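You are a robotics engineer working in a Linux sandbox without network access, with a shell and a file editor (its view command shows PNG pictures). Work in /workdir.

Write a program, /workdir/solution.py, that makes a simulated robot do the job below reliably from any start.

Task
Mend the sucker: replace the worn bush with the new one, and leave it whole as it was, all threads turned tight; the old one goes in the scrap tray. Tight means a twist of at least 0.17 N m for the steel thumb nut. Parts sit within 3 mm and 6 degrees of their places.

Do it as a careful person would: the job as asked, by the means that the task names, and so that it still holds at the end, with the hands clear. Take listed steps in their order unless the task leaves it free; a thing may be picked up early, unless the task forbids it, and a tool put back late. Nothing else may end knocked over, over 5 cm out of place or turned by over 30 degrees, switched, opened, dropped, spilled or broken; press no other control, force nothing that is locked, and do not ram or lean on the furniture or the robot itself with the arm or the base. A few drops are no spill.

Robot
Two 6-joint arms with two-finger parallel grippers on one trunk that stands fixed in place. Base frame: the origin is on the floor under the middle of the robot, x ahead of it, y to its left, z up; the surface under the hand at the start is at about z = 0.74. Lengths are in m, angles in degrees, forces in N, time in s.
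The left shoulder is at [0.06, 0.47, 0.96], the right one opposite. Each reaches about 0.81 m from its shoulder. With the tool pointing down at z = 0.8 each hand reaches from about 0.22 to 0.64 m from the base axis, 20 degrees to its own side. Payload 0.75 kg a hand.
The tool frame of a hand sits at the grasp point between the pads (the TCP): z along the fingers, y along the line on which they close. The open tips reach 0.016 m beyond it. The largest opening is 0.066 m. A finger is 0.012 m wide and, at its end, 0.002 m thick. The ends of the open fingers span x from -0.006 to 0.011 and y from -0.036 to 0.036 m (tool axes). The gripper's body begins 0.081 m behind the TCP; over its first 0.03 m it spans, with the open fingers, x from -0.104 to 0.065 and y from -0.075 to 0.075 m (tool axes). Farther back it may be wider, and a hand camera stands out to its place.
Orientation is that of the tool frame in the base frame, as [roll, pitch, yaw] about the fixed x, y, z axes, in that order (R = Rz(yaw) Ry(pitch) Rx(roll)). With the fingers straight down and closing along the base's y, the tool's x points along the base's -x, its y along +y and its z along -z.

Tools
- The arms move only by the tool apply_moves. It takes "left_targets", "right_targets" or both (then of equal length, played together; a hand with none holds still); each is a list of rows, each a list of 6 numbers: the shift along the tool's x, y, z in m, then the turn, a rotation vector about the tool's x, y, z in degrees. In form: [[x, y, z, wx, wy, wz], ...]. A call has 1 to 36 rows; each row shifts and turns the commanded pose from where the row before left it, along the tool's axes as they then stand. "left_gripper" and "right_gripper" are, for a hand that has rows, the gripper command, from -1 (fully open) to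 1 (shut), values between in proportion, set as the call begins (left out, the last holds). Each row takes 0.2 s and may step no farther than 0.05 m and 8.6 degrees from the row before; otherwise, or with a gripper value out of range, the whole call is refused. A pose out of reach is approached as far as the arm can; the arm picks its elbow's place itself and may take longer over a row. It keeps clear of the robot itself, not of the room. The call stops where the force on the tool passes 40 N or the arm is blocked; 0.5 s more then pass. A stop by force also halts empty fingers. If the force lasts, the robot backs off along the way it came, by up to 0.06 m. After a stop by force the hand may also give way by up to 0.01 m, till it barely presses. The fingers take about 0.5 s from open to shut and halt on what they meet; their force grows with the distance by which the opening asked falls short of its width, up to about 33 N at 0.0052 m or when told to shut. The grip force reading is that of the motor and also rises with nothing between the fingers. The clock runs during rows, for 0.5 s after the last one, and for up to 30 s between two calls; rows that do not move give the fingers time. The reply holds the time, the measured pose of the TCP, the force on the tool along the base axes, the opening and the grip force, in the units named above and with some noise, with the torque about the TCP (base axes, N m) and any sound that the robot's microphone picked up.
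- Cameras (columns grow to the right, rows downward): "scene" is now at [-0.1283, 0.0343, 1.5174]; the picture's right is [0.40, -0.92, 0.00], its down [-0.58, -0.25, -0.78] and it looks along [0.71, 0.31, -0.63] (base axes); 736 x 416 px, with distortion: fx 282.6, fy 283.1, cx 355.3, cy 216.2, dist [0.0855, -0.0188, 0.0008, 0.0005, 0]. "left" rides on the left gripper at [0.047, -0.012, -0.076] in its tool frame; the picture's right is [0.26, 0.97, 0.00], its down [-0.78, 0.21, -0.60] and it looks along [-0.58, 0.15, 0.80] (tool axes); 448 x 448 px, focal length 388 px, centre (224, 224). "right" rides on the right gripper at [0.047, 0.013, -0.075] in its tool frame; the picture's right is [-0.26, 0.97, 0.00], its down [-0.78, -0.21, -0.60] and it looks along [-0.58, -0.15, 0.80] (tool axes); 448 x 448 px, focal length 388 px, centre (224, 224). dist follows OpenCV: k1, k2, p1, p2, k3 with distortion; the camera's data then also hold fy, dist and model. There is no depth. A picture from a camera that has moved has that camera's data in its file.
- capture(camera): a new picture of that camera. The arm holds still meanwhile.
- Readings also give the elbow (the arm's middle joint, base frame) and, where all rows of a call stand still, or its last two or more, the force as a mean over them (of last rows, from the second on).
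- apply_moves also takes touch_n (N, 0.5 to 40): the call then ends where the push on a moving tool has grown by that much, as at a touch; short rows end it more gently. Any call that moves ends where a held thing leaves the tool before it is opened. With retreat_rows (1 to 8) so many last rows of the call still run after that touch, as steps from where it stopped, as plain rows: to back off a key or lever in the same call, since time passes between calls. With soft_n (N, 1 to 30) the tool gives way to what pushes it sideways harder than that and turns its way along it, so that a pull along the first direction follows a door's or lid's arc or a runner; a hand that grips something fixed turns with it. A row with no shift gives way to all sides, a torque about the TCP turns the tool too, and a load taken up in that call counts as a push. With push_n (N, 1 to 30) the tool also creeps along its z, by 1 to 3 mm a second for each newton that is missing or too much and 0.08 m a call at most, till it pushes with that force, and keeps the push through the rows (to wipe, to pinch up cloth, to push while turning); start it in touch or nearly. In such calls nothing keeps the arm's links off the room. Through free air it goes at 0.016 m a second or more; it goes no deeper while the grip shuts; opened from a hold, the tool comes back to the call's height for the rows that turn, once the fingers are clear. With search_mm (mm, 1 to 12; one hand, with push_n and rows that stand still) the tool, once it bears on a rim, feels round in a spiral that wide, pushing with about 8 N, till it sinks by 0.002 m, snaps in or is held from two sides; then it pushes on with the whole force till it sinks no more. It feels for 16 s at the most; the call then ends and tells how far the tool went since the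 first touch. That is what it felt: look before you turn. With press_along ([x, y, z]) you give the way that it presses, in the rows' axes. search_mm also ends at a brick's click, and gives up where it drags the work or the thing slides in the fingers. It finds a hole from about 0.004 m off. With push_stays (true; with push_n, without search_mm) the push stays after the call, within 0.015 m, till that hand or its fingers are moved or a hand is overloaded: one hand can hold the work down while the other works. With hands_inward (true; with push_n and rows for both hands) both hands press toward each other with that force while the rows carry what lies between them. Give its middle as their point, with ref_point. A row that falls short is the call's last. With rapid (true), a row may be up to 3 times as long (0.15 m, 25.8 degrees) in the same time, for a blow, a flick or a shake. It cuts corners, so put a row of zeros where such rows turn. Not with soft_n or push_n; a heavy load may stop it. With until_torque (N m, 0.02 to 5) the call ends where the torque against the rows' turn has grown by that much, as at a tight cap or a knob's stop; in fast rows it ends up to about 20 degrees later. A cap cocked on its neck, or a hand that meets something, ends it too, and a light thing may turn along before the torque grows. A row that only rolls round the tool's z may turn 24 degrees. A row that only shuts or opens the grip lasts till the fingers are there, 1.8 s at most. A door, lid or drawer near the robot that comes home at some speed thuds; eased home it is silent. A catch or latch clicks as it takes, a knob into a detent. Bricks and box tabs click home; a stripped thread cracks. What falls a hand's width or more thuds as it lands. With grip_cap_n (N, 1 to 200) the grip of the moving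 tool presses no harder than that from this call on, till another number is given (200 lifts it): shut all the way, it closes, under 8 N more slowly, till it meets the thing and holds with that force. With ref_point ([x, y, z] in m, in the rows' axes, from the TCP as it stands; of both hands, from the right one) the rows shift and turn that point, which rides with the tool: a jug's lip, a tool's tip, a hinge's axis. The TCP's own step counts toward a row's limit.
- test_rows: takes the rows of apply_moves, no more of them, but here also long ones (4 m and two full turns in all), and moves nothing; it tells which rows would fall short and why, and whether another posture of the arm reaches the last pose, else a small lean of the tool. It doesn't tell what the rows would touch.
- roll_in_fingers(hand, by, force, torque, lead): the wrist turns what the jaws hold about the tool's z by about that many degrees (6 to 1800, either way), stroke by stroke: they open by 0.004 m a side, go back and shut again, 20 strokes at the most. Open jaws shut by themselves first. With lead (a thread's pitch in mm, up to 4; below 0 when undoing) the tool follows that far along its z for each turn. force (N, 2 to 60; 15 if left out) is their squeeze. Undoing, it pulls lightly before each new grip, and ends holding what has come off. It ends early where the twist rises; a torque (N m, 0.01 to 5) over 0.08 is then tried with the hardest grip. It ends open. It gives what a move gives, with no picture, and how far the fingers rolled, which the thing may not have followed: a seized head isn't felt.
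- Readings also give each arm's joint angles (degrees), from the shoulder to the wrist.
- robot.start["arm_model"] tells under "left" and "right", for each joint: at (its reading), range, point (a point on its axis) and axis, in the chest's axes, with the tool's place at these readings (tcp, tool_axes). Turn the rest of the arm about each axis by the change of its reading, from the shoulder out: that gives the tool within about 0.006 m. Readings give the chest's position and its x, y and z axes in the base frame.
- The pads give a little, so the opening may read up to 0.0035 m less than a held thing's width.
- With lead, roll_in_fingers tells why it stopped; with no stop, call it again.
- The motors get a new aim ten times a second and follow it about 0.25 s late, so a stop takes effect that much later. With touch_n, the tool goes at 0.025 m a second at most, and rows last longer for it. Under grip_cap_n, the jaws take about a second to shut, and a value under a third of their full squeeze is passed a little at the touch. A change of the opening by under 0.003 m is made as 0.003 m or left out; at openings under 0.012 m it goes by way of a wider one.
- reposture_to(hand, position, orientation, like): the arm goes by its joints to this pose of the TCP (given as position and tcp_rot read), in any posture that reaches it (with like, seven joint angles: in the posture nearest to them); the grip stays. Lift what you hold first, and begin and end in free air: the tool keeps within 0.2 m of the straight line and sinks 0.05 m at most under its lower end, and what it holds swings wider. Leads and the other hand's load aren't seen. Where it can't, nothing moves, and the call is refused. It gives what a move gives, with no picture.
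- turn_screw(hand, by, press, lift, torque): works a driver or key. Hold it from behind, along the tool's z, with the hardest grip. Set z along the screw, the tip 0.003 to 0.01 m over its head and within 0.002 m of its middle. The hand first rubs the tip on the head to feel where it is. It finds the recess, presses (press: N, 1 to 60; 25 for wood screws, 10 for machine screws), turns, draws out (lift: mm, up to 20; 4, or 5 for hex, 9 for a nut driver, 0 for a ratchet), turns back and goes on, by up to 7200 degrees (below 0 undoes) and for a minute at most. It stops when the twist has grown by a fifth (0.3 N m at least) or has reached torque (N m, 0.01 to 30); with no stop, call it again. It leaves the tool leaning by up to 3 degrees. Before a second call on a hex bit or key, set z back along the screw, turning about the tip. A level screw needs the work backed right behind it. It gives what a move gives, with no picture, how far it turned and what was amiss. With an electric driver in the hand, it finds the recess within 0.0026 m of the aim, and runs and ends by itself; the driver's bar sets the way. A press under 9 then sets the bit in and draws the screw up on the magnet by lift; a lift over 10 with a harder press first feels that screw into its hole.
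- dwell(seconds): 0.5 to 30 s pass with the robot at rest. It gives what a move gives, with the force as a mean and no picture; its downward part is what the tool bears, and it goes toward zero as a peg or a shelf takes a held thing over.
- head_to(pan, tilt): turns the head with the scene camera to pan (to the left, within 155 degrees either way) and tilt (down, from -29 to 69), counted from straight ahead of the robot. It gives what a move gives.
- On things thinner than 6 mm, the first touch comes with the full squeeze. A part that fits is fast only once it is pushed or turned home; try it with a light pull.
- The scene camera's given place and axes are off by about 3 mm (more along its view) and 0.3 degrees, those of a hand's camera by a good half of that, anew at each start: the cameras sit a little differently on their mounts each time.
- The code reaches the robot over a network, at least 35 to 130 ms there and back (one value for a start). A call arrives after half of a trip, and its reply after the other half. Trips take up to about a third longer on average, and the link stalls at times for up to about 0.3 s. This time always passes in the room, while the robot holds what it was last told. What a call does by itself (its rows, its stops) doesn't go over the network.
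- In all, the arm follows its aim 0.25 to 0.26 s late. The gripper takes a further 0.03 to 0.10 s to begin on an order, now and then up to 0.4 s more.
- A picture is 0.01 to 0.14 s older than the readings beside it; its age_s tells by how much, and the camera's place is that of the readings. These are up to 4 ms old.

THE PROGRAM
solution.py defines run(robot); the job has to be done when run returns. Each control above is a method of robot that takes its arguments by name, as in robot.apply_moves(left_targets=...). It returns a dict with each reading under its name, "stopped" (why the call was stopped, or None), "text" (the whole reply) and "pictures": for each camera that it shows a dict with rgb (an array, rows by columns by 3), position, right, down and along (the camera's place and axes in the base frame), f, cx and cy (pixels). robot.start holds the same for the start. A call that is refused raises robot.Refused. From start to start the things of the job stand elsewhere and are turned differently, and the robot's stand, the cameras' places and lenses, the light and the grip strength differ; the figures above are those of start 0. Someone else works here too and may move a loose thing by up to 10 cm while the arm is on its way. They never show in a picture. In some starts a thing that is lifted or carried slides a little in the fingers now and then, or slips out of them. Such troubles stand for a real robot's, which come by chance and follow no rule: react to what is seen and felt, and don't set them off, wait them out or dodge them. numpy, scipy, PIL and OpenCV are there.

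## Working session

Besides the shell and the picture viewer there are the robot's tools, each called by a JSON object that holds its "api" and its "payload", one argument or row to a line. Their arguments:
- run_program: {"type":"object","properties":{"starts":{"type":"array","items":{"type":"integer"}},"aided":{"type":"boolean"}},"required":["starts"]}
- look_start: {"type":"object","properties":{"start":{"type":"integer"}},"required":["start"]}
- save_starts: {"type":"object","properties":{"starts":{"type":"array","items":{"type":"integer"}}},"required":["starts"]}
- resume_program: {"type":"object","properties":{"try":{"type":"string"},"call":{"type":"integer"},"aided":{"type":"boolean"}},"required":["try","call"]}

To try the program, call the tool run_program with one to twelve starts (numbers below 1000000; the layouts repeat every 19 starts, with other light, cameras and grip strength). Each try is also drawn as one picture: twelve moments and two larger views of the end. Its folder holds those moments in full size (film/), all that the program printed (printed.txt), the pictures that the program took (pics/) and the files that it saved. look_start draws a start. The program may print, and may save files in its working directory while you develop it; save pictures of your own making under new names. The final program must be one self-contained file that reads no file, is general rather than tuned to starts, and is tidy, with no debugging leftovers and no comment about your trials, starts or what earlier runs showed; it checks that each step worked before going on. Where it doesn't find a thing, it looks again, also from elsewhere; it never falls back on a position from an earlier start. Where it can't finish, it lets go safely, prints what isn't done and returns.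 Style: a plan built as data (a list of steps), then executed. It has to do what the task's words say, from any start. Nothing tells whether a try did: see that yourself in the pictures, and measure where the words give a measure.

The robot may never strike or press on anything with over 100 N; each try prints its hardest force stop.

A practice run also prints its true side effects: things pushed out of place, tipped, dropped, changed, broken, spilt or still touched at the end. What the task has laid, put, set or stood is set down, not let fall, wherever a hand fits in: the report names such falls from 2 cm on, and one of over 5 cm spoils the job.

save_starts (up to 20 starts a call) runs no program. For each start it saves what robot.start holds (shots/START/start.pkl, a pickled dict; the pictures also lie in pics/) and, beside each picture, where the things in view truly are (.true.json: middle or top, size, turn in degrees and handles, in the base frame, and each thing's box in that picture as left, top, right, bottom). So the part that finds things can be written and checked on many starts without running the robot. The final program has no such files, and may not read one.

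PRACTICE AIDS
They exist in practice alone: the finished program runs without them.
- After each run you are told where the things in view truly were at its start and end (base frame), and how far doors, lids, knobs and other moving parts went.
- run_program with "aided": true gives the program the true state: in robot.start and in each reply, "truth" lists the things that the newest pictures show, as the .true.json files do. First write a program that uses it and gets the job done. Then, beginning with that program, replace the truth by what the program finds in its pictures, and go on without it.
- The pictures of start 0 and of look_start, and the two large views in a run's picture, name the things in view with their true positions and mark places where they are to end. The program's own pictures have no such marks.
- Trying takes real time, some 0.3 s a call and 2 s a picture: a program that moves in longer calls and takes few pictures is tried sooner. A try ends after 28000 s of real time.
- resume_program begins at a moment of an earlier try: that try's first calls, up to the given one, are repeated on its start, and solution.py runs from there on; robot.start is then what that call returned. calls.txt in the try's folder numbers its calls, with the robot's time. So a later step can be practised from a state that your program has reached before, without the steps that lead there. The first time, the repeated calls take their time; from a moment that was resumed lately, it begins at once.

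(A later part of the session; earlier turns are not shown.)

```bash
cd /workdir && cat src/p1_shapes.py src/p1b_parts.py src/p4_eyes.py
```

```text
"""Mend the sucker: strip it, swap the worn bush for the new one, and build it up again.

Lengths are in mm. The arm's readings are corrected by fitting edge models of the sucker and its
parts to the hand camera's pictures; contact is told by the hand falling behind its command.
"""
import cv2
import numpy as np
from scipy.spatial.transform import Rotation

TABLE = 740.0
UP = np.array([0.0, 0.0, 1.0])
PADS = np.array([0.0, 0.0, 12.0])


class Trouble(Exception):
    """A step could not be done."""


class Slip(Trouble):
    """The part has left the fingers."""


# ---------------------------------------------------------------- poses

def pose(rot=np.eye(3), at=(0, 0, 0)):
    out = np.eye(4)
    out[:3, :3], out[:3, 3] = rot, at
    return out


def shift(x=0.0, y=0.0, z=0.0):
    return pose(at=(x, y, z))


def expm(vector):
    return cv2.Rodrigues(np.asarray(vector, float))[0]


def logm(rot):
    return Rotation.from_matrix(rot).as_rotvec()


def yawed(degrees, at=(0, 0, 0)):
    return pose(expm(UP * np.radians(degrees)), at)


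def yaw_of(frame):
    return np.degrees(np.arctan2(frame[1, 0], frame[0, 0]))


def wrap(degrees, period=360):
    return (degrees + period / 2) % period - period / 2


def inv(frame):
    return pose(frame[:3, :3].T, -frame[:3, :3].T @ frame[:3, 3])


def apply(frame, points):
    return points @ frame[:3, :3].T + frame[:3, 3]


def twist(step, about):
    """The motion by step (shift, rotation vector) about a point."""
    rot = expm(step[3:])
    return pose(rot, about - rot @ about + step[:3])


def nudged(frame, step):
    """The frame moved by step (shift, rotation vector in world axes) about its own origin."""
    return pose(expm(step[3:]) @ frame[:3, :3], frame[:3, 3] + step[:3])


def gap(to, start):
    """The step that takes start to `to`, as nudged uses it."""
    return np.r_[to[:3, 3] - start[:3, 3], logm(to[:3, :3] @ start[:3, :3].T)]


def leaning(lean):
    """Tool axes with the fingers down and leaning by so many degrees toward +x, camera behind."""
    return expm([0, -np.radians(lean), 0]) @ np.diag([-1.0, 1.0, -1.0])


def cross_matrix(v):
    return np.cross(np.eye(3), v)


# ---------------------------------------------------------------- shapes
# A shape tells which points are inside it, and lists its edges as rows (point, direction).

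def circle(x, z, radius, step=1.5):
    a = np.linspace(0, 2 * np.pi, max(14, int(2 * np.pi * radius / step)), endpoint=False)
    return np.c_[x + radius * np.cos(a), radius * np.sin(a), 0 * a + z, -np.sin(a), np.cos(a), 0 * a]


def line(a, b, step=2.5):
    a, b = np.array(a, float), np.array(b, float)
    length = np.linalg.norm(b - a)
    n = max(2, int(length / step))
    return np.c_[a + np.outer((np.arange(n) + 0.5) / n, b - a), np.tile((b - a) / length, (n, 1))]


class Round:
    """A turned shape: (radius, height) from the foot up, with a bore, standing at x."""

    def __init__(self, profile, bore=0.0, x=0.0, mouth=None):
        self.r, self.z = np.array(profile, float).T
        self.bore, self.x = bore, x
        self.mouth = self.z[-1] if mouth is None else mouth

    def inside(self, points, margin=0.25):
        r, z = np.hypot(points[..., 0] - self.x, points[..., 1]), points[..., 2]
        outer = np.minimum(np.interp(z - margin, self.z, self.r), np.interp(z + margin, self.z, self.r))
        inner = self.bore + margin if self.bore else -1
        if self.mouth < self.z[-1]:
            inner = np.interp(z + margin, [self.mouth, self.z[-1]], [inner, self.r[-1] - 1])
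        return (z > self.z[0] + margin) & (z < self.z[-1] - margin) & (r < outer - margin) & (r > inner)

    def edges(self, eye):
        out = [circle(self.x, z, r) for r, z in zip(self.r, self.z)]
        if self.bore:
            out.append(circle(self.x, self.mouth, self.bore, 1.0))
        away, bearing = np.hypot(eye[0] - self.x, eye[1]), np.arctan2(eye[1], eye[0] - self.x)
        for r0, r1, z0, z1 in zip(self.r, self.r[1:], self.z, self.z[1:]):
            if z1 - z0 < 1.5:
                continue
            k = (r0 + (r1 - r0) * (eye[2] - z0) / (z1 - z0)) / away
            if abs(k) < 0.98:
                for a in (bearing + np.arccos(k), bearing - np.arccos(k)):
                    c, s = np.cos(a), np.sin(a)
                    out.append(line([self.x + r0 * c, r0 * s, z0], [self.x + r1 * c, r1 * s, z1], 1.2))
        return out


class Block:
    """A box about the z axis, with upright holes (x, radius)."""

    def __init__(self, half_x, half_y, foot, top, holes=()):
        self.low, self.high = np.array([-half_x, -half_y, foot]), np.array([half_x, half_y, top])
        self.holes = holes

    def inside(self, points, margin=0.25):
        out = ((points > self.low + margin) & (points < self.high - margin)).all(-1)
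        for x, radius in self.holes:
            out &= np.hypot(points[..., 0] - x, points[..., 1]) > radius + margin
        return out

    def edges(self, eye):
        (x0, y0, foot), (x1, y1, top) = self.low, self.high
        corners = [(x0, y0), (x1, y0), (x1, y1), (x0, y1)]
        out = [circle(x, top, radius, 1.0) for x, radius in self.holes]
        for p, q in zip(corners, corners[1:] + corners[:1]):
            out += [line([*p, foot], [*q, foot]), line([*p, top], [*q, top]), line([*p, foot], [*p, top])]
        return out


class Outline:
    """Bare edges, given by their ends; they hide nothing."""

    def __init__(self, lines, step=2.0):
        self.lines = [line(a, b, step) for a, b in lines]

    def inside(self, points):
        return np.zeros(points.shape[:-1], bool)

    def edges(self, eye):
        return self.lines


def loop(corners):
    return Outline(zip(corners, corners[1:] + corners[:1]))


def finger_corners(width, side, back=-55.0):
    """Corners of one finger in the tool frame: four at its tip, four farther back."""
    tip = np.array([[7.6, 0, 16], [7.6, 3.6, 16], [-1.8, 0, 16], [-1.8, 3.6, 16]])
    root = np.array([[15.1, 3.5, -20], [15.1, 18.5, -20], [-14.7, 3.5, -20], [-14.7, 18.5, -20]])
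    corners = np.vstack([tip, tip + (root - tip) * (16 - back) / 36])
    return (corners + [0, width / 2, 0]) * [1, side, 1]


def finger_outline(width):
    both = [finger_corners(width, side, -20.0) for side in (-1, 1)]
    return Outline([(c[i], c[j]) for c in both for i, j in ((1, 5), (2, 6), (0, 2))], 1.0)



# ---------------------------------------------------------------- colours

def ratios(rgb):
    """Red over green and green over blue, as logarithms."""
    logs = np.log(np.asarray(rgb, np.float32) + 8)
    return logs[..., 0] - logs[..., 1], logs[..., 1] - logs[..., 2]


def red(rgb):
    warm, yellow = ratios(rgb)
    return (warm > 0.45) & (yellow < 0.6 * warm)


def blue(rgb):
    warm, yellow = ratios(rgb)
    return (warm + yellow < -0.45) & (yellow < -0.15)


def brass(rgb):
    warm, yellow = ratios(rgb)
    return (yellow > 0.4) & (warm > 0.05) & (warm < 0.8 * yellow)


def brown(rgb):
    warm, yellow = ratios(rgb)
    return (warm + yellow > 0.3) & (np.asarray(rgb)[..., 0] < 150) & ~red(rgb)


def plain(rgb):
    return ~(red(rgb) | blue(rgb) | brass(rgb))


# ---------------------------------------------------------------- the sucker and its parts
# The sucker's frame: on the bench under the piston, x along the cover plate, the label facing -y.
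# A part's frame: at the middle of its foot.

STUD_X, STUD_TOP, PISTON_TOP, THREAD_LENGTH, THREAD_PITCH = 45.0, 78.6, 109.0, 6.0, 1.0
BODY = [Block(59.8, 24, 16.7, 50, [(0, 12.5)]), Block(64.2, 27.2, 0, 16.7), Block(86.5, 11.5, 0, 6.2),
        loop([(-35, -24.1, 23), (35, -24.1, 23), (35, -24.1, 43), (-35, -24.1, 43)])]
BODY += [Round([(6.9, 50), (6.9, 60.4), (2.8, 60.5), (2.8, STUD_TOP - 0.9), (1.9, STUD_TOP)], x=x)
         for x in (-STUD_X, STUD_X)]
PISTON = [Round([(6, 14), (6, 68.6), (5, 69.6), (4, 69.7), (4, 92), (3, 93)])]
CUP = [Round([(9.3, 0), (9.3, 10), (16, 15), (16, 16.6)], 4.0, mouth=12.2)]
RING = [Round([(9.05, 0), (9.05, 13.2)], 4.3)]
NUT = [Round([(11.8, 0), (11.8, 12.1)], 3.1)]
PLATE = [Block(58, 19, 0, 7.6, [(0, 10.5), (-STUD_X, 3.5), (STUD_X, 3.5)])]
BUSH = [Round([(12, 0), (12, 12), (17, 12.1), (17, 22.1), (9.9, 22.2), (9.9, 30)], 6.5)]

# What the hand has to keep clear of: (x, y, half length, half width, rounding, top).
BODY_BULK = [(0, 0, 64, 27, 0, 17), (0, 0, 87, 12, 0, 11), (0, 0, 60, 24, 0, 50), (0, 0, 2, 36, 4, 42)]
BODY_BULK += [(x, 0, 0, 0, radius, top) for x in (-STUD_X, STUD_X) for radius, top in ((7, 61), (3, 79))]
TRAY_BULK = [(0, 0, 0, 0, 75, 26)]
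TRAY_FLOOR = TABLE + 4


class Part:
    """A part and how it is handled.

    grip is where the pads take it (aside, up), seat its place on the sucker and pin the height of
    what it slides over there. swing is how far the hand may be turned from the sucker's x axis.
    A firm part is known to sit still on the sucker, and serves as a landmark.
    """

    def __init__(self, name, shapes, colour, width, height, grip, seat, pin, swing, force, wiggle, bulk=None):
        self.name, self.shapes, self.colour, self.width, self.height = name, shapes, colour, width, height
        self.grip, self.seat, self.pin = grip, seat, pin
        self.swing, self.force, self.wiggle = swing, force, wiggle
        self.waist = 2 * shapes[0].r[0] if shapes is CUP else width
        self.round = isinstance(shapes[0], Round)
        self.bulk = bulk or [(0, 0, 0, 0, width / 2, height)]
        self.radius = max(row[2] + row[4] for row in self.bulk)
        self.middle = UP * height / 2
        self.place, self.mounted, self.firm, self.lost = None, False, False, False

    def hold(self, lean):
        """The part's pose in the tool frame when it is taken with the fingers leaning so."""
        rot = leaning(lean)
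        return inv(pose(rot, UP * self.grip[1] - rot @ (PADS + [self.grip[0], 0, 0])))

    def face(self):
        """Points on the part's upper face."""
        if self.round:
            return circle(0, self.height, (self.shapes[0].r[-1] + self.shapes[0].bore) / 2)[:, :3]
        return np.array([(x, y, self.height) for x in range(-50, 51, 10) for y in (-14, 14)], float)


def make_parts():
    rod = [(0, 0, 0, 0, 6, 70), (0, 0, 0, 0, 4, 93)]
    slab = [(0, 0, 58, 19, 0, 8)]
    parts = [Part("piston", PISTON, plain, 8, 93, (2, 88), shift(z=16), 50, 90, 12, 8, rod),
             Part("cup", CUP, red, 32, 16.6, (2, 12), shift(z=99), PISTON_TOP, 90, 32, 0),
             Part("ring", RING, plain, 18, 13.2, (2, 8), shift(z=85.6), PISTON_TOP, 90, 10, 8),
             Part("first nut", NUT, plain, 23.6, 12.1, (0.5, 9), shift(-STUD_X, 0, 68.1), STUD_TOP, 35, 6, 0),
             Part("second nut", NUT, plain, 23.6, 12.1, (0.5, 9), shift(STUD_X, 0, 68.1), STUD_TOP, 35, 6, 0),
             Part("plate", PLATE, blue, 38, 7.6, (2.5, 5.5), shift(z=60.5), STUD_TOP, 0, 12, 1.5, slab),
             Part("worn bush", BUSH, brown, 34, 30, (2, 18), shift(z=38), PISTON_TOP, 50, 30, 8),
             Part("new bush", BUSH, brass, 34, 30, (2, 18), shift(z=38), PISTON_TOP, 50, 26, 8)]
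    return {part.name: part for part in parts}


def hand_points(opening):
    """Points on the fingers and on the underside of the gripper, in the tool frame."""
    corners = [finger_corners(opening, side) for side in (-1, 1)]
    ends = np.vstack([np.stack([c[:4], c[4:]], 1) for c in corners])
    ends = np.vstack([ends, (ends[[0, 1, 4, 5]] + ends[[2, 3, 6, 7]]) / 2])
    points = [np.linspace(tip, root, 15) for tip, root in ends]
    for x0, x1, half, z in ((-30, 30, 75, -81), (30, 66, 30, -70), (-104, -30, 35, -88)):
        points.append([(x, y, z) for x in np.linspace(x0, x1, 7) for y in np.linspace(-half, half, half // 5)])
    return np.vstack(points)


def distance_to(points, obstacles):
    """How far each point is from the nearest of the obstacles, given as (bulk, place)."""
    out = np.full(len(points), np.inf)
    for bulk, place in obstacles:
        local = apply(inv(place), points)
        for x, y, half_x, half_y, rounding, top in bulk:
            aside = np.maximum(np.abs(local[:, :2] - [x, y]) - [half_x, half_y], 0)
            aside = np.maximum(np.hypot(*aside.T) - rounding, 0)
            out = np.minimum(out, np.hypot(aside, np.maximum(local[:, 2] - top, 0)))
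    return out


# ---------------------------------------------------------------- what is where

ON_BENCH = spread_of([4, 4, 3], [1.2, 1.2, 6])
ON_PIN = spread_of([2, 2, 2], [2, 2, 1])
IN_FINGERS = spread_of([2, 1, 2], [3, 5, 2])
PISTON_PLAY = spread_of([0.4, 0.4, 2], [2.5, 2.5, 1])


def upright(frame):
    return yawed(yaw_of(frame), frame[:3, 3])


def bearing_of(point, origin):
    return np.degrees(np.arctan2(point[1] - origin[1], point[0] - origin[0]))


class Bench:
    """The robot's knowledge of the bench, and the looking that keeps it true."""

    def __init__(self, robot):
        self.robot = robot
        self.arms = {side: Arm(robot, side) for side in ("left", "right")}
        self.arm, self.helper = self.arms.values()
        self.fitter = self.arm
        self.parts = make_parts()
        self.piston = self.parts["piston"]
        self.sucker = self.tray = self.room = None
        self.held, self.hold, self.heading, self.lean = None, None, 0.0, 0

    def seat_of(self, part, rise=0.0):
        return self.sucker @ shift(z=rise) @ part.seat

    def rise_of(self, part):
        return part.place[2, 3] - self.seat_of(part)[2, 3]

    def known_parts(self, but=None):
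        if self.held:
            self.held.place = self.arm.tool @ self.hold
        return [part for part in self.parts.values() if part.place is not None and part is not but]

    def obstacles(self, but=None):
        things = [(BODY_BULK, self.sucker)] + [(part.bulk, part.place) for part in self.known_parts(but)]
        return things + ([] if self.tray is None else [(TRAY_BULK, self.tray)])

    def solids(self, view, but=None):
        """All that may hide a part, in the camera's frame."""
        things = [(BODY, self.sucker)] + [(part.shapes, part.place) for part in self.known_parts(but)]
        return [(shapes, inv(view.camera) @ place) for shapes, place in things]

    def sight(self, rough=False):
        """Take a picture, and correct the arm's readings by the sucker if it shows."""
        arm = self.arm
        doubt = arm.doubt()
        view = arm.look()
        parts = self.known_parts()
        group = [(BODY, np.eye(4))] + [(p.shapes, inv(self.sucker) @ p.place) for p in parts if p.firm]
        loose = [(p.shapes, inv(view.camera) @ p.place) for p in parts if not p.firm]
        axes = np.kron(np.eye(2), self.sucker[:3, :3])
        found = view.fit(group, inv(view.camera) @ self.sucker, axes.T @ doubt @ axes,
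                         apply(inv(self.sucker), arm.tool[:3, 3]), loose, 80 if rough else 10, rough)
        view.anchored = found.score > 0.3 and found.count > 100 or found.score > 0.6 and found.count > 40 and not rough
        if view.anchored:
            arm.learn(self.sucker @ inv(found.frame) @ inv(arm.mount), axes @ found.information @ axes.T)
            view.camera = arm.tool @ arm.mount
        if self.held:
            self.see_held(view)
        return view

    def best_fit(self, part, view, places, spread, about, reach=0):
        """The part's pose in the camera's frame, if it shows near one of the places."""
        solids = self.solids(view, part)
        fits = [view.fit([(part.shapes, np.eye(4))], inv(view.camera) @ place, spread, about, solids, reach)
                for place in places]
        for found in sorted(fits, key=lambda fit: -fit.score * np.sqrt(fit.count)):
            if found.score > 0.35 and not view.lacks(apply(found.frame, part.face()), part.colour, solids):
                return found.frame
        return None

    def see_held(self, view):
        """Find how the held part sits in the fingers."""
        part = self.held
        frame = self.best_fit(part, view, [self.arm.tool @ self.hold], IN_FINGERS, UP * part.grip[1], 16)
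        if frame is not None:
            self.hold = self.arm.mount @ frame
        part.place = self.arm.tool @ self.hold

    def locate(self, part, view):
        """Find a part on its pin or near its last known place on the bench."""
        if part is self.piston:
            places = [part.place] + [self.seat_of(part, rise) for rise in (0, 4, 8, 12)]
            frame = self.best_fit(part, view, places, PISTON_PLAY, UP * 10)
        elif part.mounted:
            places = [part.place] + [self.seat_of(part, rise) for rise in (0, 3, 6, 9)]
            frame = self.best_fit(part, view, places, ON_PIN, part.middle)
            if frame is None:
                frame = self.best_fit(part, view, places[1:], ON_PIN, part.middle, 16)
        else:
            frame = self.best_fit(part, view, [upright(part.place)], ON_BENCH, part.middle, 24)
        if frame is not None:
            part.place = view.camera @ frame
        return frame is not None

    def scan(self, part, view):
        """Search a whole picture for a part that stands on the bench."""
        rests = [yawed(yaw) for yaw in ([0] if part.round else range(0, 180, 12))]
        found = []
        for point in view.ground_points(TABLE + part.height / 2, 48):
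            for rest in rests:
                frame = inv(view.camera) @ shift(*point[:2], TABLE) @ rest
                edges = view.edges([(part.shapes, np.eye(4))], frame)
                if len(edges) > 30:
                    merit, by = view.best_shift(edges[::1 + len(edges) // 150], frame, 26)
                    pixel = view.project(apply(frame, part.middle)) + by
                    found.append((merit, shift(*view.ground_at(pixel, point[2])[:2], TABLE) @ rest))
        taken = self.obstacles(part)
        places = [place for _, place in sorted(found, key=lambda pair: -pair[0])
                  if distance_to(place[None, :3, 3], taken)[0] > 4]
        frame = self.best_fit(part, view, places[:10], ON_BENCH, part.middle)
        if frame is not None:
            part.place, part.mounted = view.camera @ frame, False
        return frame is not None

    def look_at(self, point, distance, turn=0, rough=False):
        """Look at a point from so far, turned by so much from the arm's own bearing."""
        arm = self.arm
        for lean in (0, 10, 20, 30):
            tool = yawed(bearing_of(point, arm.chain.shoulder) + turn) @ pose(leaning(lean))
            tool[:3, 3] = point - apply(tool @ arm.mount, np.array([0, -0.15, 1]) * distance)
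            tool[2, 3] = max(tool[2, 3], TRAVEL_HEIGHT)
            if arm.chain.spare(tool) > 0:
                break
        arm.travel(tool, **({} if self.held else {"opening": FULL_OPENING}))
        return self.sight(rough)

    def search(self, part):
        """Look for a part all round where it was last known to be."""
        last = (self.sucker if part.place is None else part.place)[:3, 3] * [1, 1, 0] + UP * TABLE
        rounds = [(0, 0, 260, turn) for turn in (0, 50, -50)]
        rounds += [(x, y, 280, 0) for x, y in ((100, 0), (0, 150), (-130, 0), (0, -150), (-130, 150), (-130, -150))]
        for x, y, distance, turn in rounds:
            view = self.look_at(last + [x, y, 0], distance, turn)
            if part.place is not None and self.locate(part, view) or self.scan(part, view):
                return
        raise Trouble(f"the {part.name} is nowhere to be seen")

    def scene(self):
        return Scene(self.robot.capture(camera="scene")["pictures"]["scene"])

    def calibrate(self):
        """Find the error of the working arm's readings by looking at the sucker from two sides."""
        arm = self.arm
        arm.anchor = self.sucker[:3, 3]
        target = arm.anchor + UP * 60
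        seen = [self.look_at(target, 280, 0, rough=True).anchored]
        arm.find_mount()
        seen += [self.look_at(target, 210, turn, rough=True).anchored for turn in (-40, 20)]
        return sum(seen) >= 2
```

```bash
cd /workdir && cat src/p5_hands.py
```

```text
# ---------------------------------------------------------------- handling the parts

GAPE = 15.0
NUT_OPENING = 33.0
TIGHT, TIGHT_ENOUGH = 0.27, 0.21


class Hands(Bench):
    """Taking, carrying, fitting and turning parts."""

    def tool_for(self, place, heading, hold=None):
        """The tool's pose with the held part upright at a place."""
        return yawed(heading, place[:3, 3]) @ inv(self.hold if hold is None else hold)

    def stance(self, part, place, leans=range(0, 36, 3), at_seat=False):
        """The best heading and lean of the hand for having a part at a place, and what they cost."""
        arm = self.arm
        radial = bearing_of(place[:3, 3], arm.chain.shoulder)
        easiest, headings = radial, radial + np.arange(-90, 91, 15)
        if not part.round and not (self.held and not at_seat):
            headings = [radial + wrap(yaw_of(place) - radial, 180)]
        elif at_seat and part.swing < 90:
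            middle = self.middle_heading(place)
            headings = middle + np.arange(-part.swing, part.swing + 1, 5)
            easiest = middle if part.shapes is NUT else radial
        points = hand_points(part.width + GAPE)
        obstacles = [thing for thing in self.obstacles(part) if np.linalg.norm(gap(thing[1], place)[:2]) > 15]
        rise = max(0, part.pin + 10 - part.seat[2, 3]) if at_seat else 15
        error = arm.reading_for(self.tool_for(place, radial, part.hold(0)))[:3, 3]
        error = error - self.tool_for(place, radial, part.hold(0))[:3, 3]
        options = []
        for lean in leans:
            for heading in headings:
                tool = self.tool_for(place, heading, part.hold(lean))
                spare = min(arm.chain.spare(shift(*error + UP * up) @ tool) for up in (0, rise))
                clear = 20 if at_seat else distance_to(apply(tool, points), obstacles).min()
                cost = lean + 0.05 * abs(heading - easiest) + 3 * max(0, 10 - spare) + 3 * max(0, 12 - clear)
                options.append((cost, heading, lean))
        return min(options)

    def middle_heading(self, place):
        """The way along the sucker's x axis that is nearer to the arm's own bearing."""
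        radial = bearing_of(place[:3, 3], self.arm.chain.shoulder)
        return radial + wrap(yaw_of(self.sucker) - radial, 180)

    def reach_for(self, part, leans=range(0, 36, 3)):
        """Put the open fingers round a part."""
        arm = self.arm
        for _ in range(4):
            if part.place is None:
                self.search(part)
            _, heading, lean = self.stance(part, part.place, leans, part.mounted)
            hold, planned = part.hold(lean), part.place
            above = max(30, part.height - part.grip[1] + 18, part.pin - part.seat[2, 3] if part.mounted else 0)
            arm.travel(shift(z=above) @ self.grasp(part, heading, hold), opening=part.width + GAPE)
            view = self.sight()
            if not self.locate(part, view) and (part.mounted or not self.scan(part, view)):
                self.search(part)
            elif np.linalg.norm(gap(part.place, planned)[:2]) < 12:
                miss = arm.miss(shift(z=7) @ self.grasp(part, heading, hold), PADS)
                aside = shift(*miss[:2], -4) @ arm.command
                arm.send([aside] + arm.straight(aside, shift(*miss) @ arm.command, 8))
                if self.locate(part, self.sight()):
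                    tool = self.grasp(part, heading, hold)
                    if arm.creep(tool, force=3, near=1) < 2.5:
                        arm.settle(tool)
                        self.hold, self.heading, self.lean = hold, heading, lean
                        return
        raise Trouble(f"the fingers could not be put round the {part.name}")

    def grasp(self, part, heading, hold):
        """The tool's pose for taking a part where it is now."""
        if not part.round:
            heading += wrap(yaw_of(part.place) - heading, 180)
        return self.tool_for(shift(*apply(part.place, UP * part.grip[1]) - UP * part.grip[1]), heading, hold)

    def shut_on(self, part):
        arm = self.arm
        arm.grip(0)
        if not part.waist - 4.5 < arm.width < part.width + 1.5:
            arm.grip(part.width + GAPE)
            raise Slip(f"the fingers missed the {part.name}")
        arm.relax()
        arm.holding = arm.width
        self.hold = shift(*(inv(arm.tool) @ part.place)[:3, 3] * [1, 0, 1]) @ pose(self.hold[:3, :3])
        self.held, part.firm = part, False

    def let_go(self, above=30):
        """Open the fingers and draw them up."""
        arm, part = self.arm, self.held
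        arm.relax()
        part.place, self.held, arm.holding = arm.tool @ self.hold, None, 0.0
        arm.grip(part.width + GAPE)
        arm.move_by(z=above, stride=8)

    def pick_up(self, part, leans=range(0, 36, 3)):
        self.reach_for(part, leans)
        self.shut_on(part)
        if part.mounted:
            self.draw_off(part)
        else:
            self.arm.move_by(z=25, stride=8)

    def draw_off(self, part):
        """Lift the held part off its pin."""
        arm = self.arm
        top = apply(self.piston.place, UP * self.piston.height)[2] if part.pin == PISTON_TOP else TABLE + part.pin
        rise = max(top, TABLE + PISTON_TOP + 9 if part.pin == PISTON_TOP else 0) + 4 - part.place[2, 3]
        if arm.creep(shift(z=rise) @ arm.tool, force=part.force, stride=4, wiggle=part.wiggle, near=2) > 4:
            self.let_go(rise)
            raise Slip(f"the {part.name} did not come off")
        part.mounted = False

    def free_spot(self, part, near, arms):
        """The bare place nearest to a point where the arms can easily set down or take a part."""
        cells, room = Scene.GRID[::3, ::3].reshape(-1, 2), self.room[::3, ::3].ravel()
        points = np.c_[cells, np.full(len(cells), TABLE)]
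        clear = np.minimum(room, distance_to(points, self.obstacles(part)))
        cost = np.linalg.norm(cells - near[:2], axis=1) + 20 * np.maximum(0, part.radius + 42 - clear)
        cost += 20 * np.maximum(0, 125 - np.linalg.norm(cells - self.sucker[:2, 3], axis=1))
        for arm in arms:
            cost += 5 * np.maximum(0, np.abs(np.linalg.norm(cells - arm.chain.shoulder[:2], axis=1) - 440) - 120)
        return shift(*points[cost.argmin()])

    def set_down(self, place, play=4, ground=plain):
        """Stand the held part at a place, by feel."""
        arm, part = self.arm, self.held
        _, heading, _ = self.stance(part, place, [self.lean])
        arm.travel(shift(z=6 + play) @ self.tool_for(place, heading))
        view = self.sight()
        if view.lacks(apply(inv(view.camera) @ place, circle(0, 0, part.radius + 8)[:, :3]), ground, self.solids(view)):
            raise Trouble(f"the place for the {part.name} is not as it was")
        depth = part.place[2, 3] - place[2, 3] + play
        if arm.creep(shift(z=-depth) @ arm.tool, self.hold[:3, 3], force=3, stride=4) > 2 * play + 4:
            raise Trouble(f"something is in the way of the {part.name}")
        self.let_go()
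        part.place = shift(z=place[2, 3] - part.place[2, 3]) @ upright(part.place)

    def park(self):
        """Stand the held part on the bench, between the sucker and the robot."""
        part = self.held
        toward = yawed(bearing_of(self.arm.chain.shoulder, self.sucker[:3, 3]), self.sucker[:3, 3])
        self.set_down(self.free_spot(part, apply(toward, np.array([125, 0, 0])), [self.arm]))
        if not self.locate(part, self.sight()):
            self.search(part)

    def pin_of(self, part, view):
        """The top of the pin that a part goes over, as a place."""
        if part.pin == PISTON_TOP:
            self.locate(self.piston, view)
            return self.piston.place @ shift(z=self.piston.height)
        return self.seat_of(part, part.pin - part.seat[2, 3])

    def thread_on(self, part, depth):
        """Bring the held part down over its pin; where it bears on the pin's top, feel for the hole."""
        arm = self.arm
        for _ in range(4):
            pin = self.pin_of(part, self.sight())
            if part.place[2, 3] > pin[2, 3] + 7:
                arm.creep(self.tool_for(shift(z=4) @ pin, self.heading), self.hold[:3, 3], force=2, near=1.5)
                pin = self.pin_of(part, self.sight())
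            arm.creep(self.tool_for(shift(z=-depth) @ pin, self.heading), self.hold[:3, 3], force=1, stride=2)
            pin = self.pin_of(part, self.sight())
            if part.place[2, 3] > pin[2, 3] - depth + 2 and np.linalg.norm(gap(part.place, pin)[:2]) < 4.5:
                arm.press(6, search_mm=5)
                pin = self.pin_of(part, self.sight())
            if part.place[2, 3] < pin[2, 3] - depth + 2 and np.linalg.norm(gap(part.place, pin)[:2]) < 6:
                part.mounted = True
                return
            arm.relax()
            arm.move_by(z=25 + pin[2, 3] - part.place[2, 3], stride=6)
            arm.move(self.tool_for(shift(z=14) @ pin, self.heading), stride=5)
        raise Trouble(f"the {part.name} does not go onto its pin")

    def push_home(self, part):
        """Work the held part down its pin into its seat."""
        arm = self.arm
        for k in range(9):
            aside = yawed(137 * k) @ shift(0.7 * np.sqrt(k))
            seat = shift(*aside[:3, 3]) @ self.seat_of(part, -1.5)
            force = part.force * min(1, (k + 1) / 4)
            arm.creep(self.tool_for(seat, self.heading), self.hold[:3, 3], force=force, wiggle=part.wiggle)
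            self.sight()
            if self.rise_of(part) < 1.2:
                return
            arm.relax()
        raise Trouble(f"the {part.name} does not go home")

    def carry_to_pin(self, part):
        """Fetch a part and hold it over its pin."""
        arm, seat = self.arm, self.seat_of(part)
        lean = self.stance(part, seat, at_seat=True)[2]
        if self.held is not part:
            self.pick_up(part, range(lean, 36, 3))
        if self.lean > lean + 9:
            self.park()
            self.pick_up(part, range(lean, 36, 3))
        self.sight()
        self.heading = self.stance(part, seat, [self.lean], at_seat=True)[1]
        top = PISTON_TOP + self.rise_of(self.piston) if part.pin == PISTON_TOP or not part.round else part.pin
        arm.travel(self.tool_for(self.seat_of(part, top + 14 - part.seat[2, 3]), self.heading))

    def sweep(self, nut):
        """How far the hand may roll either way at a nut without meeting the piston."""
        return min(45, 65 - abs(self.heading - self.middle_heading(nut.place)))

    def steady(self, nut, roll):
        """Have the open hand round a nut, rolled by so much and without strain."""
        arm = self.arm
        tool = self.tool_for(self.seat_of(nut, self.rise_of(nut)), self.heading, nut.hold(self.lean)) @ yawed(roll)
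        arm.roll_to(tool, NUT_OPENING)
        for _ in range(3):
            miss = arm.miss(tool, PADS)
            level = -2.5 < miss[2] < 3 + min(1.5, self.rise_of(nut))
            if level and np.hypot(*miss[:2]) < 3:
                return
            if not level:
                arm.creep(tool, force=2, stride=2, near=2)
            arm.settle(tool, tries=4)
            arm.relax()

    def stroke(self, nut, way, squeeze=0.0):
        """Turn a nut by one stroke of the wrist; way is 1 for doing up and -1 for undoing."""
        turn = 2 * way * self.sweep(nut)
        self.steady(nut, -turn / 2)
        rise = np.clip(self.rise_of(nut) - THREAD_PITCH * turn / 360, 0, THREAD_LENGTH)
        self.arm.roll(turn, rise - self.rise_of(nut), wait=2, opening=squeeze)
        nut.place = self.seat_of(nut, rise)

    def strokes_for(self, nut, length):
        return int(np.ceil(max(0, length) / THREAD_PITCH * 180 / self.sweep(nut)))

    def check_nut(self, nut):
        """Open the fingers and look how high a nut stands; gives by how much that is more than thought."""
        expected = self.rise_of(nut)
        self.steady(nut, 0)
        if not self.locate(nut, self.sight()):
            raise Trouble(f"the {nut.name} is not on its stud")
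        return self.rise_of(nut) - expected

    def tighten(self, nut):
        """Turn a nut on in small steps with the hardest grip; gives the highest twist that it took."""
        arm = self.arm
        self.steady(nut, -25)
        arm.roll(8)
        free, highest = arm.twisting(), 0.0
        arm.grip(0)
        for _ in range(10):
            arm.roll(3.5)
            highest = max(highest, arm.twisting() - free)
            if highest >= TIGHT:
                break
        arm.grip(NUT_OPENING)
        return highest
```

```bash
cd /workdir && cat src/p6_job.py src/p7_run.py
```

```text
# ---------------------------------------------------------------- the steps of the job
# Each step goes on from whatever state it finds, so that it can be tried again.

class Job(Hands):

    def stow(self, arm):
        """Draw an arm back before its own shoulder."""
        tool = pose(leaning(0), [330, arm.chain.shoulder[1] * 0.77, TABLE + 260])
        arm.travel(tool)

    def survey(self):
        """Find the sucker, the tray, the new bush and the bare parts of the bench."""
        for arm in self.arms.values():
            arm.reset()
        scenes = [Scene(self.robot.start["pictures"]["scene"])]
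        suckers = scenes[0].suckers()
        if not suckers:
            for arm in self.arms.values():
                self.stow(arm)
            scenes.append(self.scene())
            suckers = scenes[-1].suckers()
        if not suckers:
            raise Trouble("the sucker is nowhere to be seen")
        self.sucker = suckers[0]
        self.arm, self.helper = sorted(self.arms.values(), key=lambda arm: np.linalg.norm(arm.chain.shoulder - self.sucker[:3, 3]))
        self.fitter = self.arm
        self.stow(self.helper)
        scenes.append(self.scene())
        self.mount_all()
        if not self.calibrate():
            raise Trouble("the hand's camera does not show the sucker")
        self.sucker = self.arm.shed_world_error() @ self.sucker
        self.mount_all()
        self.room = np.maximum(scenes[0].room(), scenes[-1].room())
        spare = self.parts["new bush"]
        for scene in scenes:
            self.tray = next(iter(scene.trays()), self.tray)
            bushes = [place for place in scene.bushes() if 40 < np.linalg.norm(gap(place, self.sucker)[:2]) < 330]
            spare.place = next(iter(bushes), spare.place)
        if spare.place is None:
            self.search(spare)

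    def mount_all(self):
        for part in self.parts.values():
            if part.name != "new bush":
                part.place, part.mounted, part.firm = self.seat_of(part), True, True

    def take_off(self, name):
        part = self.parts[name]
        if name == "cup":
            self.piston.firm = self.parts["ring"].firm = False
        if part.mounted and self.held is not part:
            self.pick_up(part)
        if self.held:
            self.park()

    def press_piston(self):
        """Push the piston down into the body and set it upright."""
        arm, piston = self.arm, self.piston
        for _ in range(3):
            if not self.locate(piston, self.look_at(self.sucker[:3, 3] + UP * 80, 150)):
                raise Trouble("the piston is not to be seen")
            tip = apply(inv(self.sucker) @ piston.place, UP * piston.height)
            if tip[2] < PISTON_TOP + 2 and np.hypot(*tip[:2]) < 4:
                return
            self.reach_for(piston)
            self.shut_on(piston)
            arm.creep(self.tool_for(self.seat_of(piston, -1), self.heading), force=piston.force, wiggle=piston.wiggle)
            self.let_go()
            piston.place = self.seat_of(piston)
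        raise Trouble("the piston does not go down")

    def unscrew(self, name):
        """Run a nut up its thread, lift it off and stand it on the bench."""
        arm, nut = self.arm, self.parts[name]
        if nut.mounted:
            self.reach_for(nut)
            nut.firm = False
            for k in range(self.strokes_for(nut, THREAD_LENGTH + 0.9 - min(self.rise_of(nut), THREAD_LENGTH))):
                self.stroke(nut, -1)
                if k == self.strokes_for(nut, 3) and self.check_nut(nut) < -2.3:
                    raise Trouble(f"the {name} does not turn")
            self.check_nut(nut)
            self.steady(nut, 12)
            self.shut_on(nut)
            arm.roll(-12)
            self.draw_off(nut)
        if self.held:
            self.park()

    def find_tray(self):
        """Look where the tray is now; gives how far it has moved."""
        last, self.tray = self.tray, next(iter(self.scene().trays()), None)
        if self.tray is None:
            self.stow(self.arm)
            self.tray = next(iter(self.scene().trays()), None)
        if self.tray is None:
            raise Trouble("the scrap tray is nowhere to be seen")
        return np.inf if last is None else np.linalg.norm(gap(self.tray, last)[:2])

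    def change_hands(self):
        self.stow(self.arm)
        self.arm, self.helper = self.helper, self.arm

    def scrap(self, name):
        """Take a part off and put it in the scrap tray, with the other hand if it lies too far."""
        part = self.parts[name]
        if self.tray is None:
            self.find_tray()
        if part.mounted and self.held is not part:
            lean = self.stance(part, self.tray)[2]
            self.pick_up(part, range(lean if lean <= 12 else 0, 36, 3))
        if self.held and self.stance(part, self.tray)[2] > self.lean + 3:
            between = (self.sucker[:3, 3] + self.tray[:3, 3]) / 2
            self.set_down(self.free_spot(part, between, self.arms.values()))
        if not self.held:
            if self.stance(part, self.tray)[2] > 12:
                self.change_hands()
                self.calibrate()
            self.pick_up(part, range(self.stance(part, self.tray)[2], 36, 3))
        for _ in range(3):
            heading = self.stance(part, self.tray, [self.lean])[1]
            self.arm.travel(self.tool_for(shift(z=140) @ self.tray, heading))
            if self.find_tray() < 15:
                break
        self.set_down(shift(z=TRAY_FLOOR - TABLE) @ self.tray, 10, red)
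        if not self.locate(part, self.sight()):
            part.lost = True
            raise Trouble(f"the {name} is not to be seen in the tray")
        if self.arm is not self.fitter:
            self.change_hands()

    def put_on(self, name):
        """Slide a part down its pin into its seat."""
        part = self.parts[name]
        self.start_on_pin(part, 6)
        self.push_home(part)
        self.let_go(PISTON_TOP + 10 - part.seat[2, 3])
        self.check_seat(part)

    def start_on_pin(self, part, depth):
        """Have a part in the fingers, and so far down its pin at least."""
        if not part.mounted:
            self.carry_to_pin(part)
            self.thread_on(part, depth)
        elif self.held is not part:
            self.reach_for(part)
            self.shut_on(part)

    def check_seat(self, part):
        if not self.locate(part, self.sight()) or self.rise_of(part) > 2.5:
            raise Trouble(f"the {part.name} is not in its seat")
        part.place, part.firm = self.seat_of(part), part.name in ("new bush", "plate") or "nut" in part.name

    def screw_on(self, name):
        """Start a nut on its stud, run it down with a light grip, and turn it tight."""
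        arm, nut = self.arm, self.parts[name]
        self.start_on_pin(nut, 5)
        light = arm.width - 1
        arm.roll(self.sweep(nut))
        arm.relax()
        self.held, arm.holding = None, 0.0
        nut.place = self.seat_of(nut, min(self.rise_of(nut), THREAD_LENGTH))
        strokes, twists = self.strokes_for(nut, self.rise_of(nut) + 0.3), []
        for k in range(strokes):
            self.stroke(nut, 1, light)
            if k == self.strokes_for(nut, 3) and self.check_nut(nut) > 2.3:
                raise Trouble(f"the {name} does not take the thread")
        for _ in range(8):
            twists.append(self.tighten(nut))
            if twists[-1] >= TIGHT or sum(twist >= TIGHT_ENOUGH for twist in twists) >= 2:
                arm.move_by(z=30, stride=8)
                return self.check_seat(nut)
            for _ in range(2 * (twists[-1] < 0.12)):
                self.stroke(nut, 1, light)
        raise Trouble(f"the {name} does not get tight")

    def snap_on(self, name):
        """Press a part onto the piston's stem till it clicks."""
        arm, part = self.arm, self.parts[name]
        arm.sounds = ""
        self.start_on_pin(part, 4)
        for force in (8, 14, 20, 26):
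            if "click" not in arm.sounds:
                arm.press(force)
                self.sight()
        self.let_go()
        self.check_seat(part)

    def stand_clear(self):
        """Look the sucker over from above, and draw the hand back."""
        view = self.look_at(self.sucker[:3, 3] + UP * 80, 170)
        for name in ("first nut", "second nut", "cup"):
            part = self.parts[name]
            if not self.locate(part, view) or abs(self.rise_of(part)) > 3:
                raise Trouble(f"the {name} is not in its seat")
        self.stow(self.arm)

    def raise_hand(self):
        """Get the hand up into free air, leaving on its pin what is on it."""
        arm, part = self.arm, self.held
        arm.reset()
        if part and not arm.holding:
            part.place, part.lost, self.held = arm.tool @ self.hold, True, None
        elif part and part.mounted:
            self.let_go(0)
        if not self.held and arm.opening < arm.width + 3:
            arm.grip(arm.width + GAPE)
        arm.move_by(z=max(0, TRAVEL_HEIGHT - arm.tool[2, 3]), stride=6)

    def recover(self):
        """After a trouble, raise the hand and find again what was lost."""
        self.raise_hand()
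        for part in self.parts.values():
            if part.lost:
                self.retrieve(part)

    def retrieve(self, part):
        """Find a part that was dropped, on its pin or on the bench."""
        below = shift(*part.place[:2, 3], TABLE) @ yawed(yaw_of(part.place))
        part.mounted = np.linalg.norm(gap(below, self.seat_of(part))[:2]) < 15
        if not (part.mounted and self.locate(part, self.look_at(self.seat_of(part)[:3, 3], 150))):
            part.place, part.mounted = below, False
            self.search(part)
        part.lost = False

    def give_up(self):
        """Set down what is held and draw the hand back, as far as that can be done safely."""
        try:
            self.raise_hand()
            if self.held:
                self.park()
            self.stow(self.arm)
        except (Trouble, self.robot.Refused) as trouble:
            print(f"the hand is not clear: {trouble}")


TRIES = 5
PLAN = [
    (Job.survey,),
    (Job.take_off, "cup"),
    (Job.take_off, "ring"),
    (Job.press_piston,),
    (Job.unscrew, "first nut"),
    (Job.unscrew, "second nut"),
    (Job.take_off, "plate"),
    (Job.scrap, "worn bush"),
    (Job.press_piston,),
    (Job.put_on, "new bush"),
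    (Job.put_on, "plate"),
    (Job.screw_on, "second nut"),
    (Job.screw_on, "first nut"),
    (Job.put_on, "ring"),
    (Job.snap_on, "cup"),
    (Job.stand_clear,),
]


def title(step, *arguments):
    return " ".join([step.__name__.replace("_", " "), *arguments])


def attempt(job, step, *arguments):
    """Do one step of the plan, recovering and trying again after a trouble."""
    for number in range(TRIES):
        try:
            if number:
                job.recover()
            step(job, *arguments)
            return True
        except (Trouble, job.robot.Refused) as trouble:
            print(f"{title(step, *arguments)}: {trouble}")
    return False


def run(robot):
    job = Job(robot)
    for number, entry in enumerate(PLAN):
        if not attempt(job, *entry):
            job.give_up()
            print("Not done:", ", ".join(title(*entry) for entry in PLAN[number:]))
            return
    print("The sucker is mended, and the worn bush is in the scrap tray.")
```

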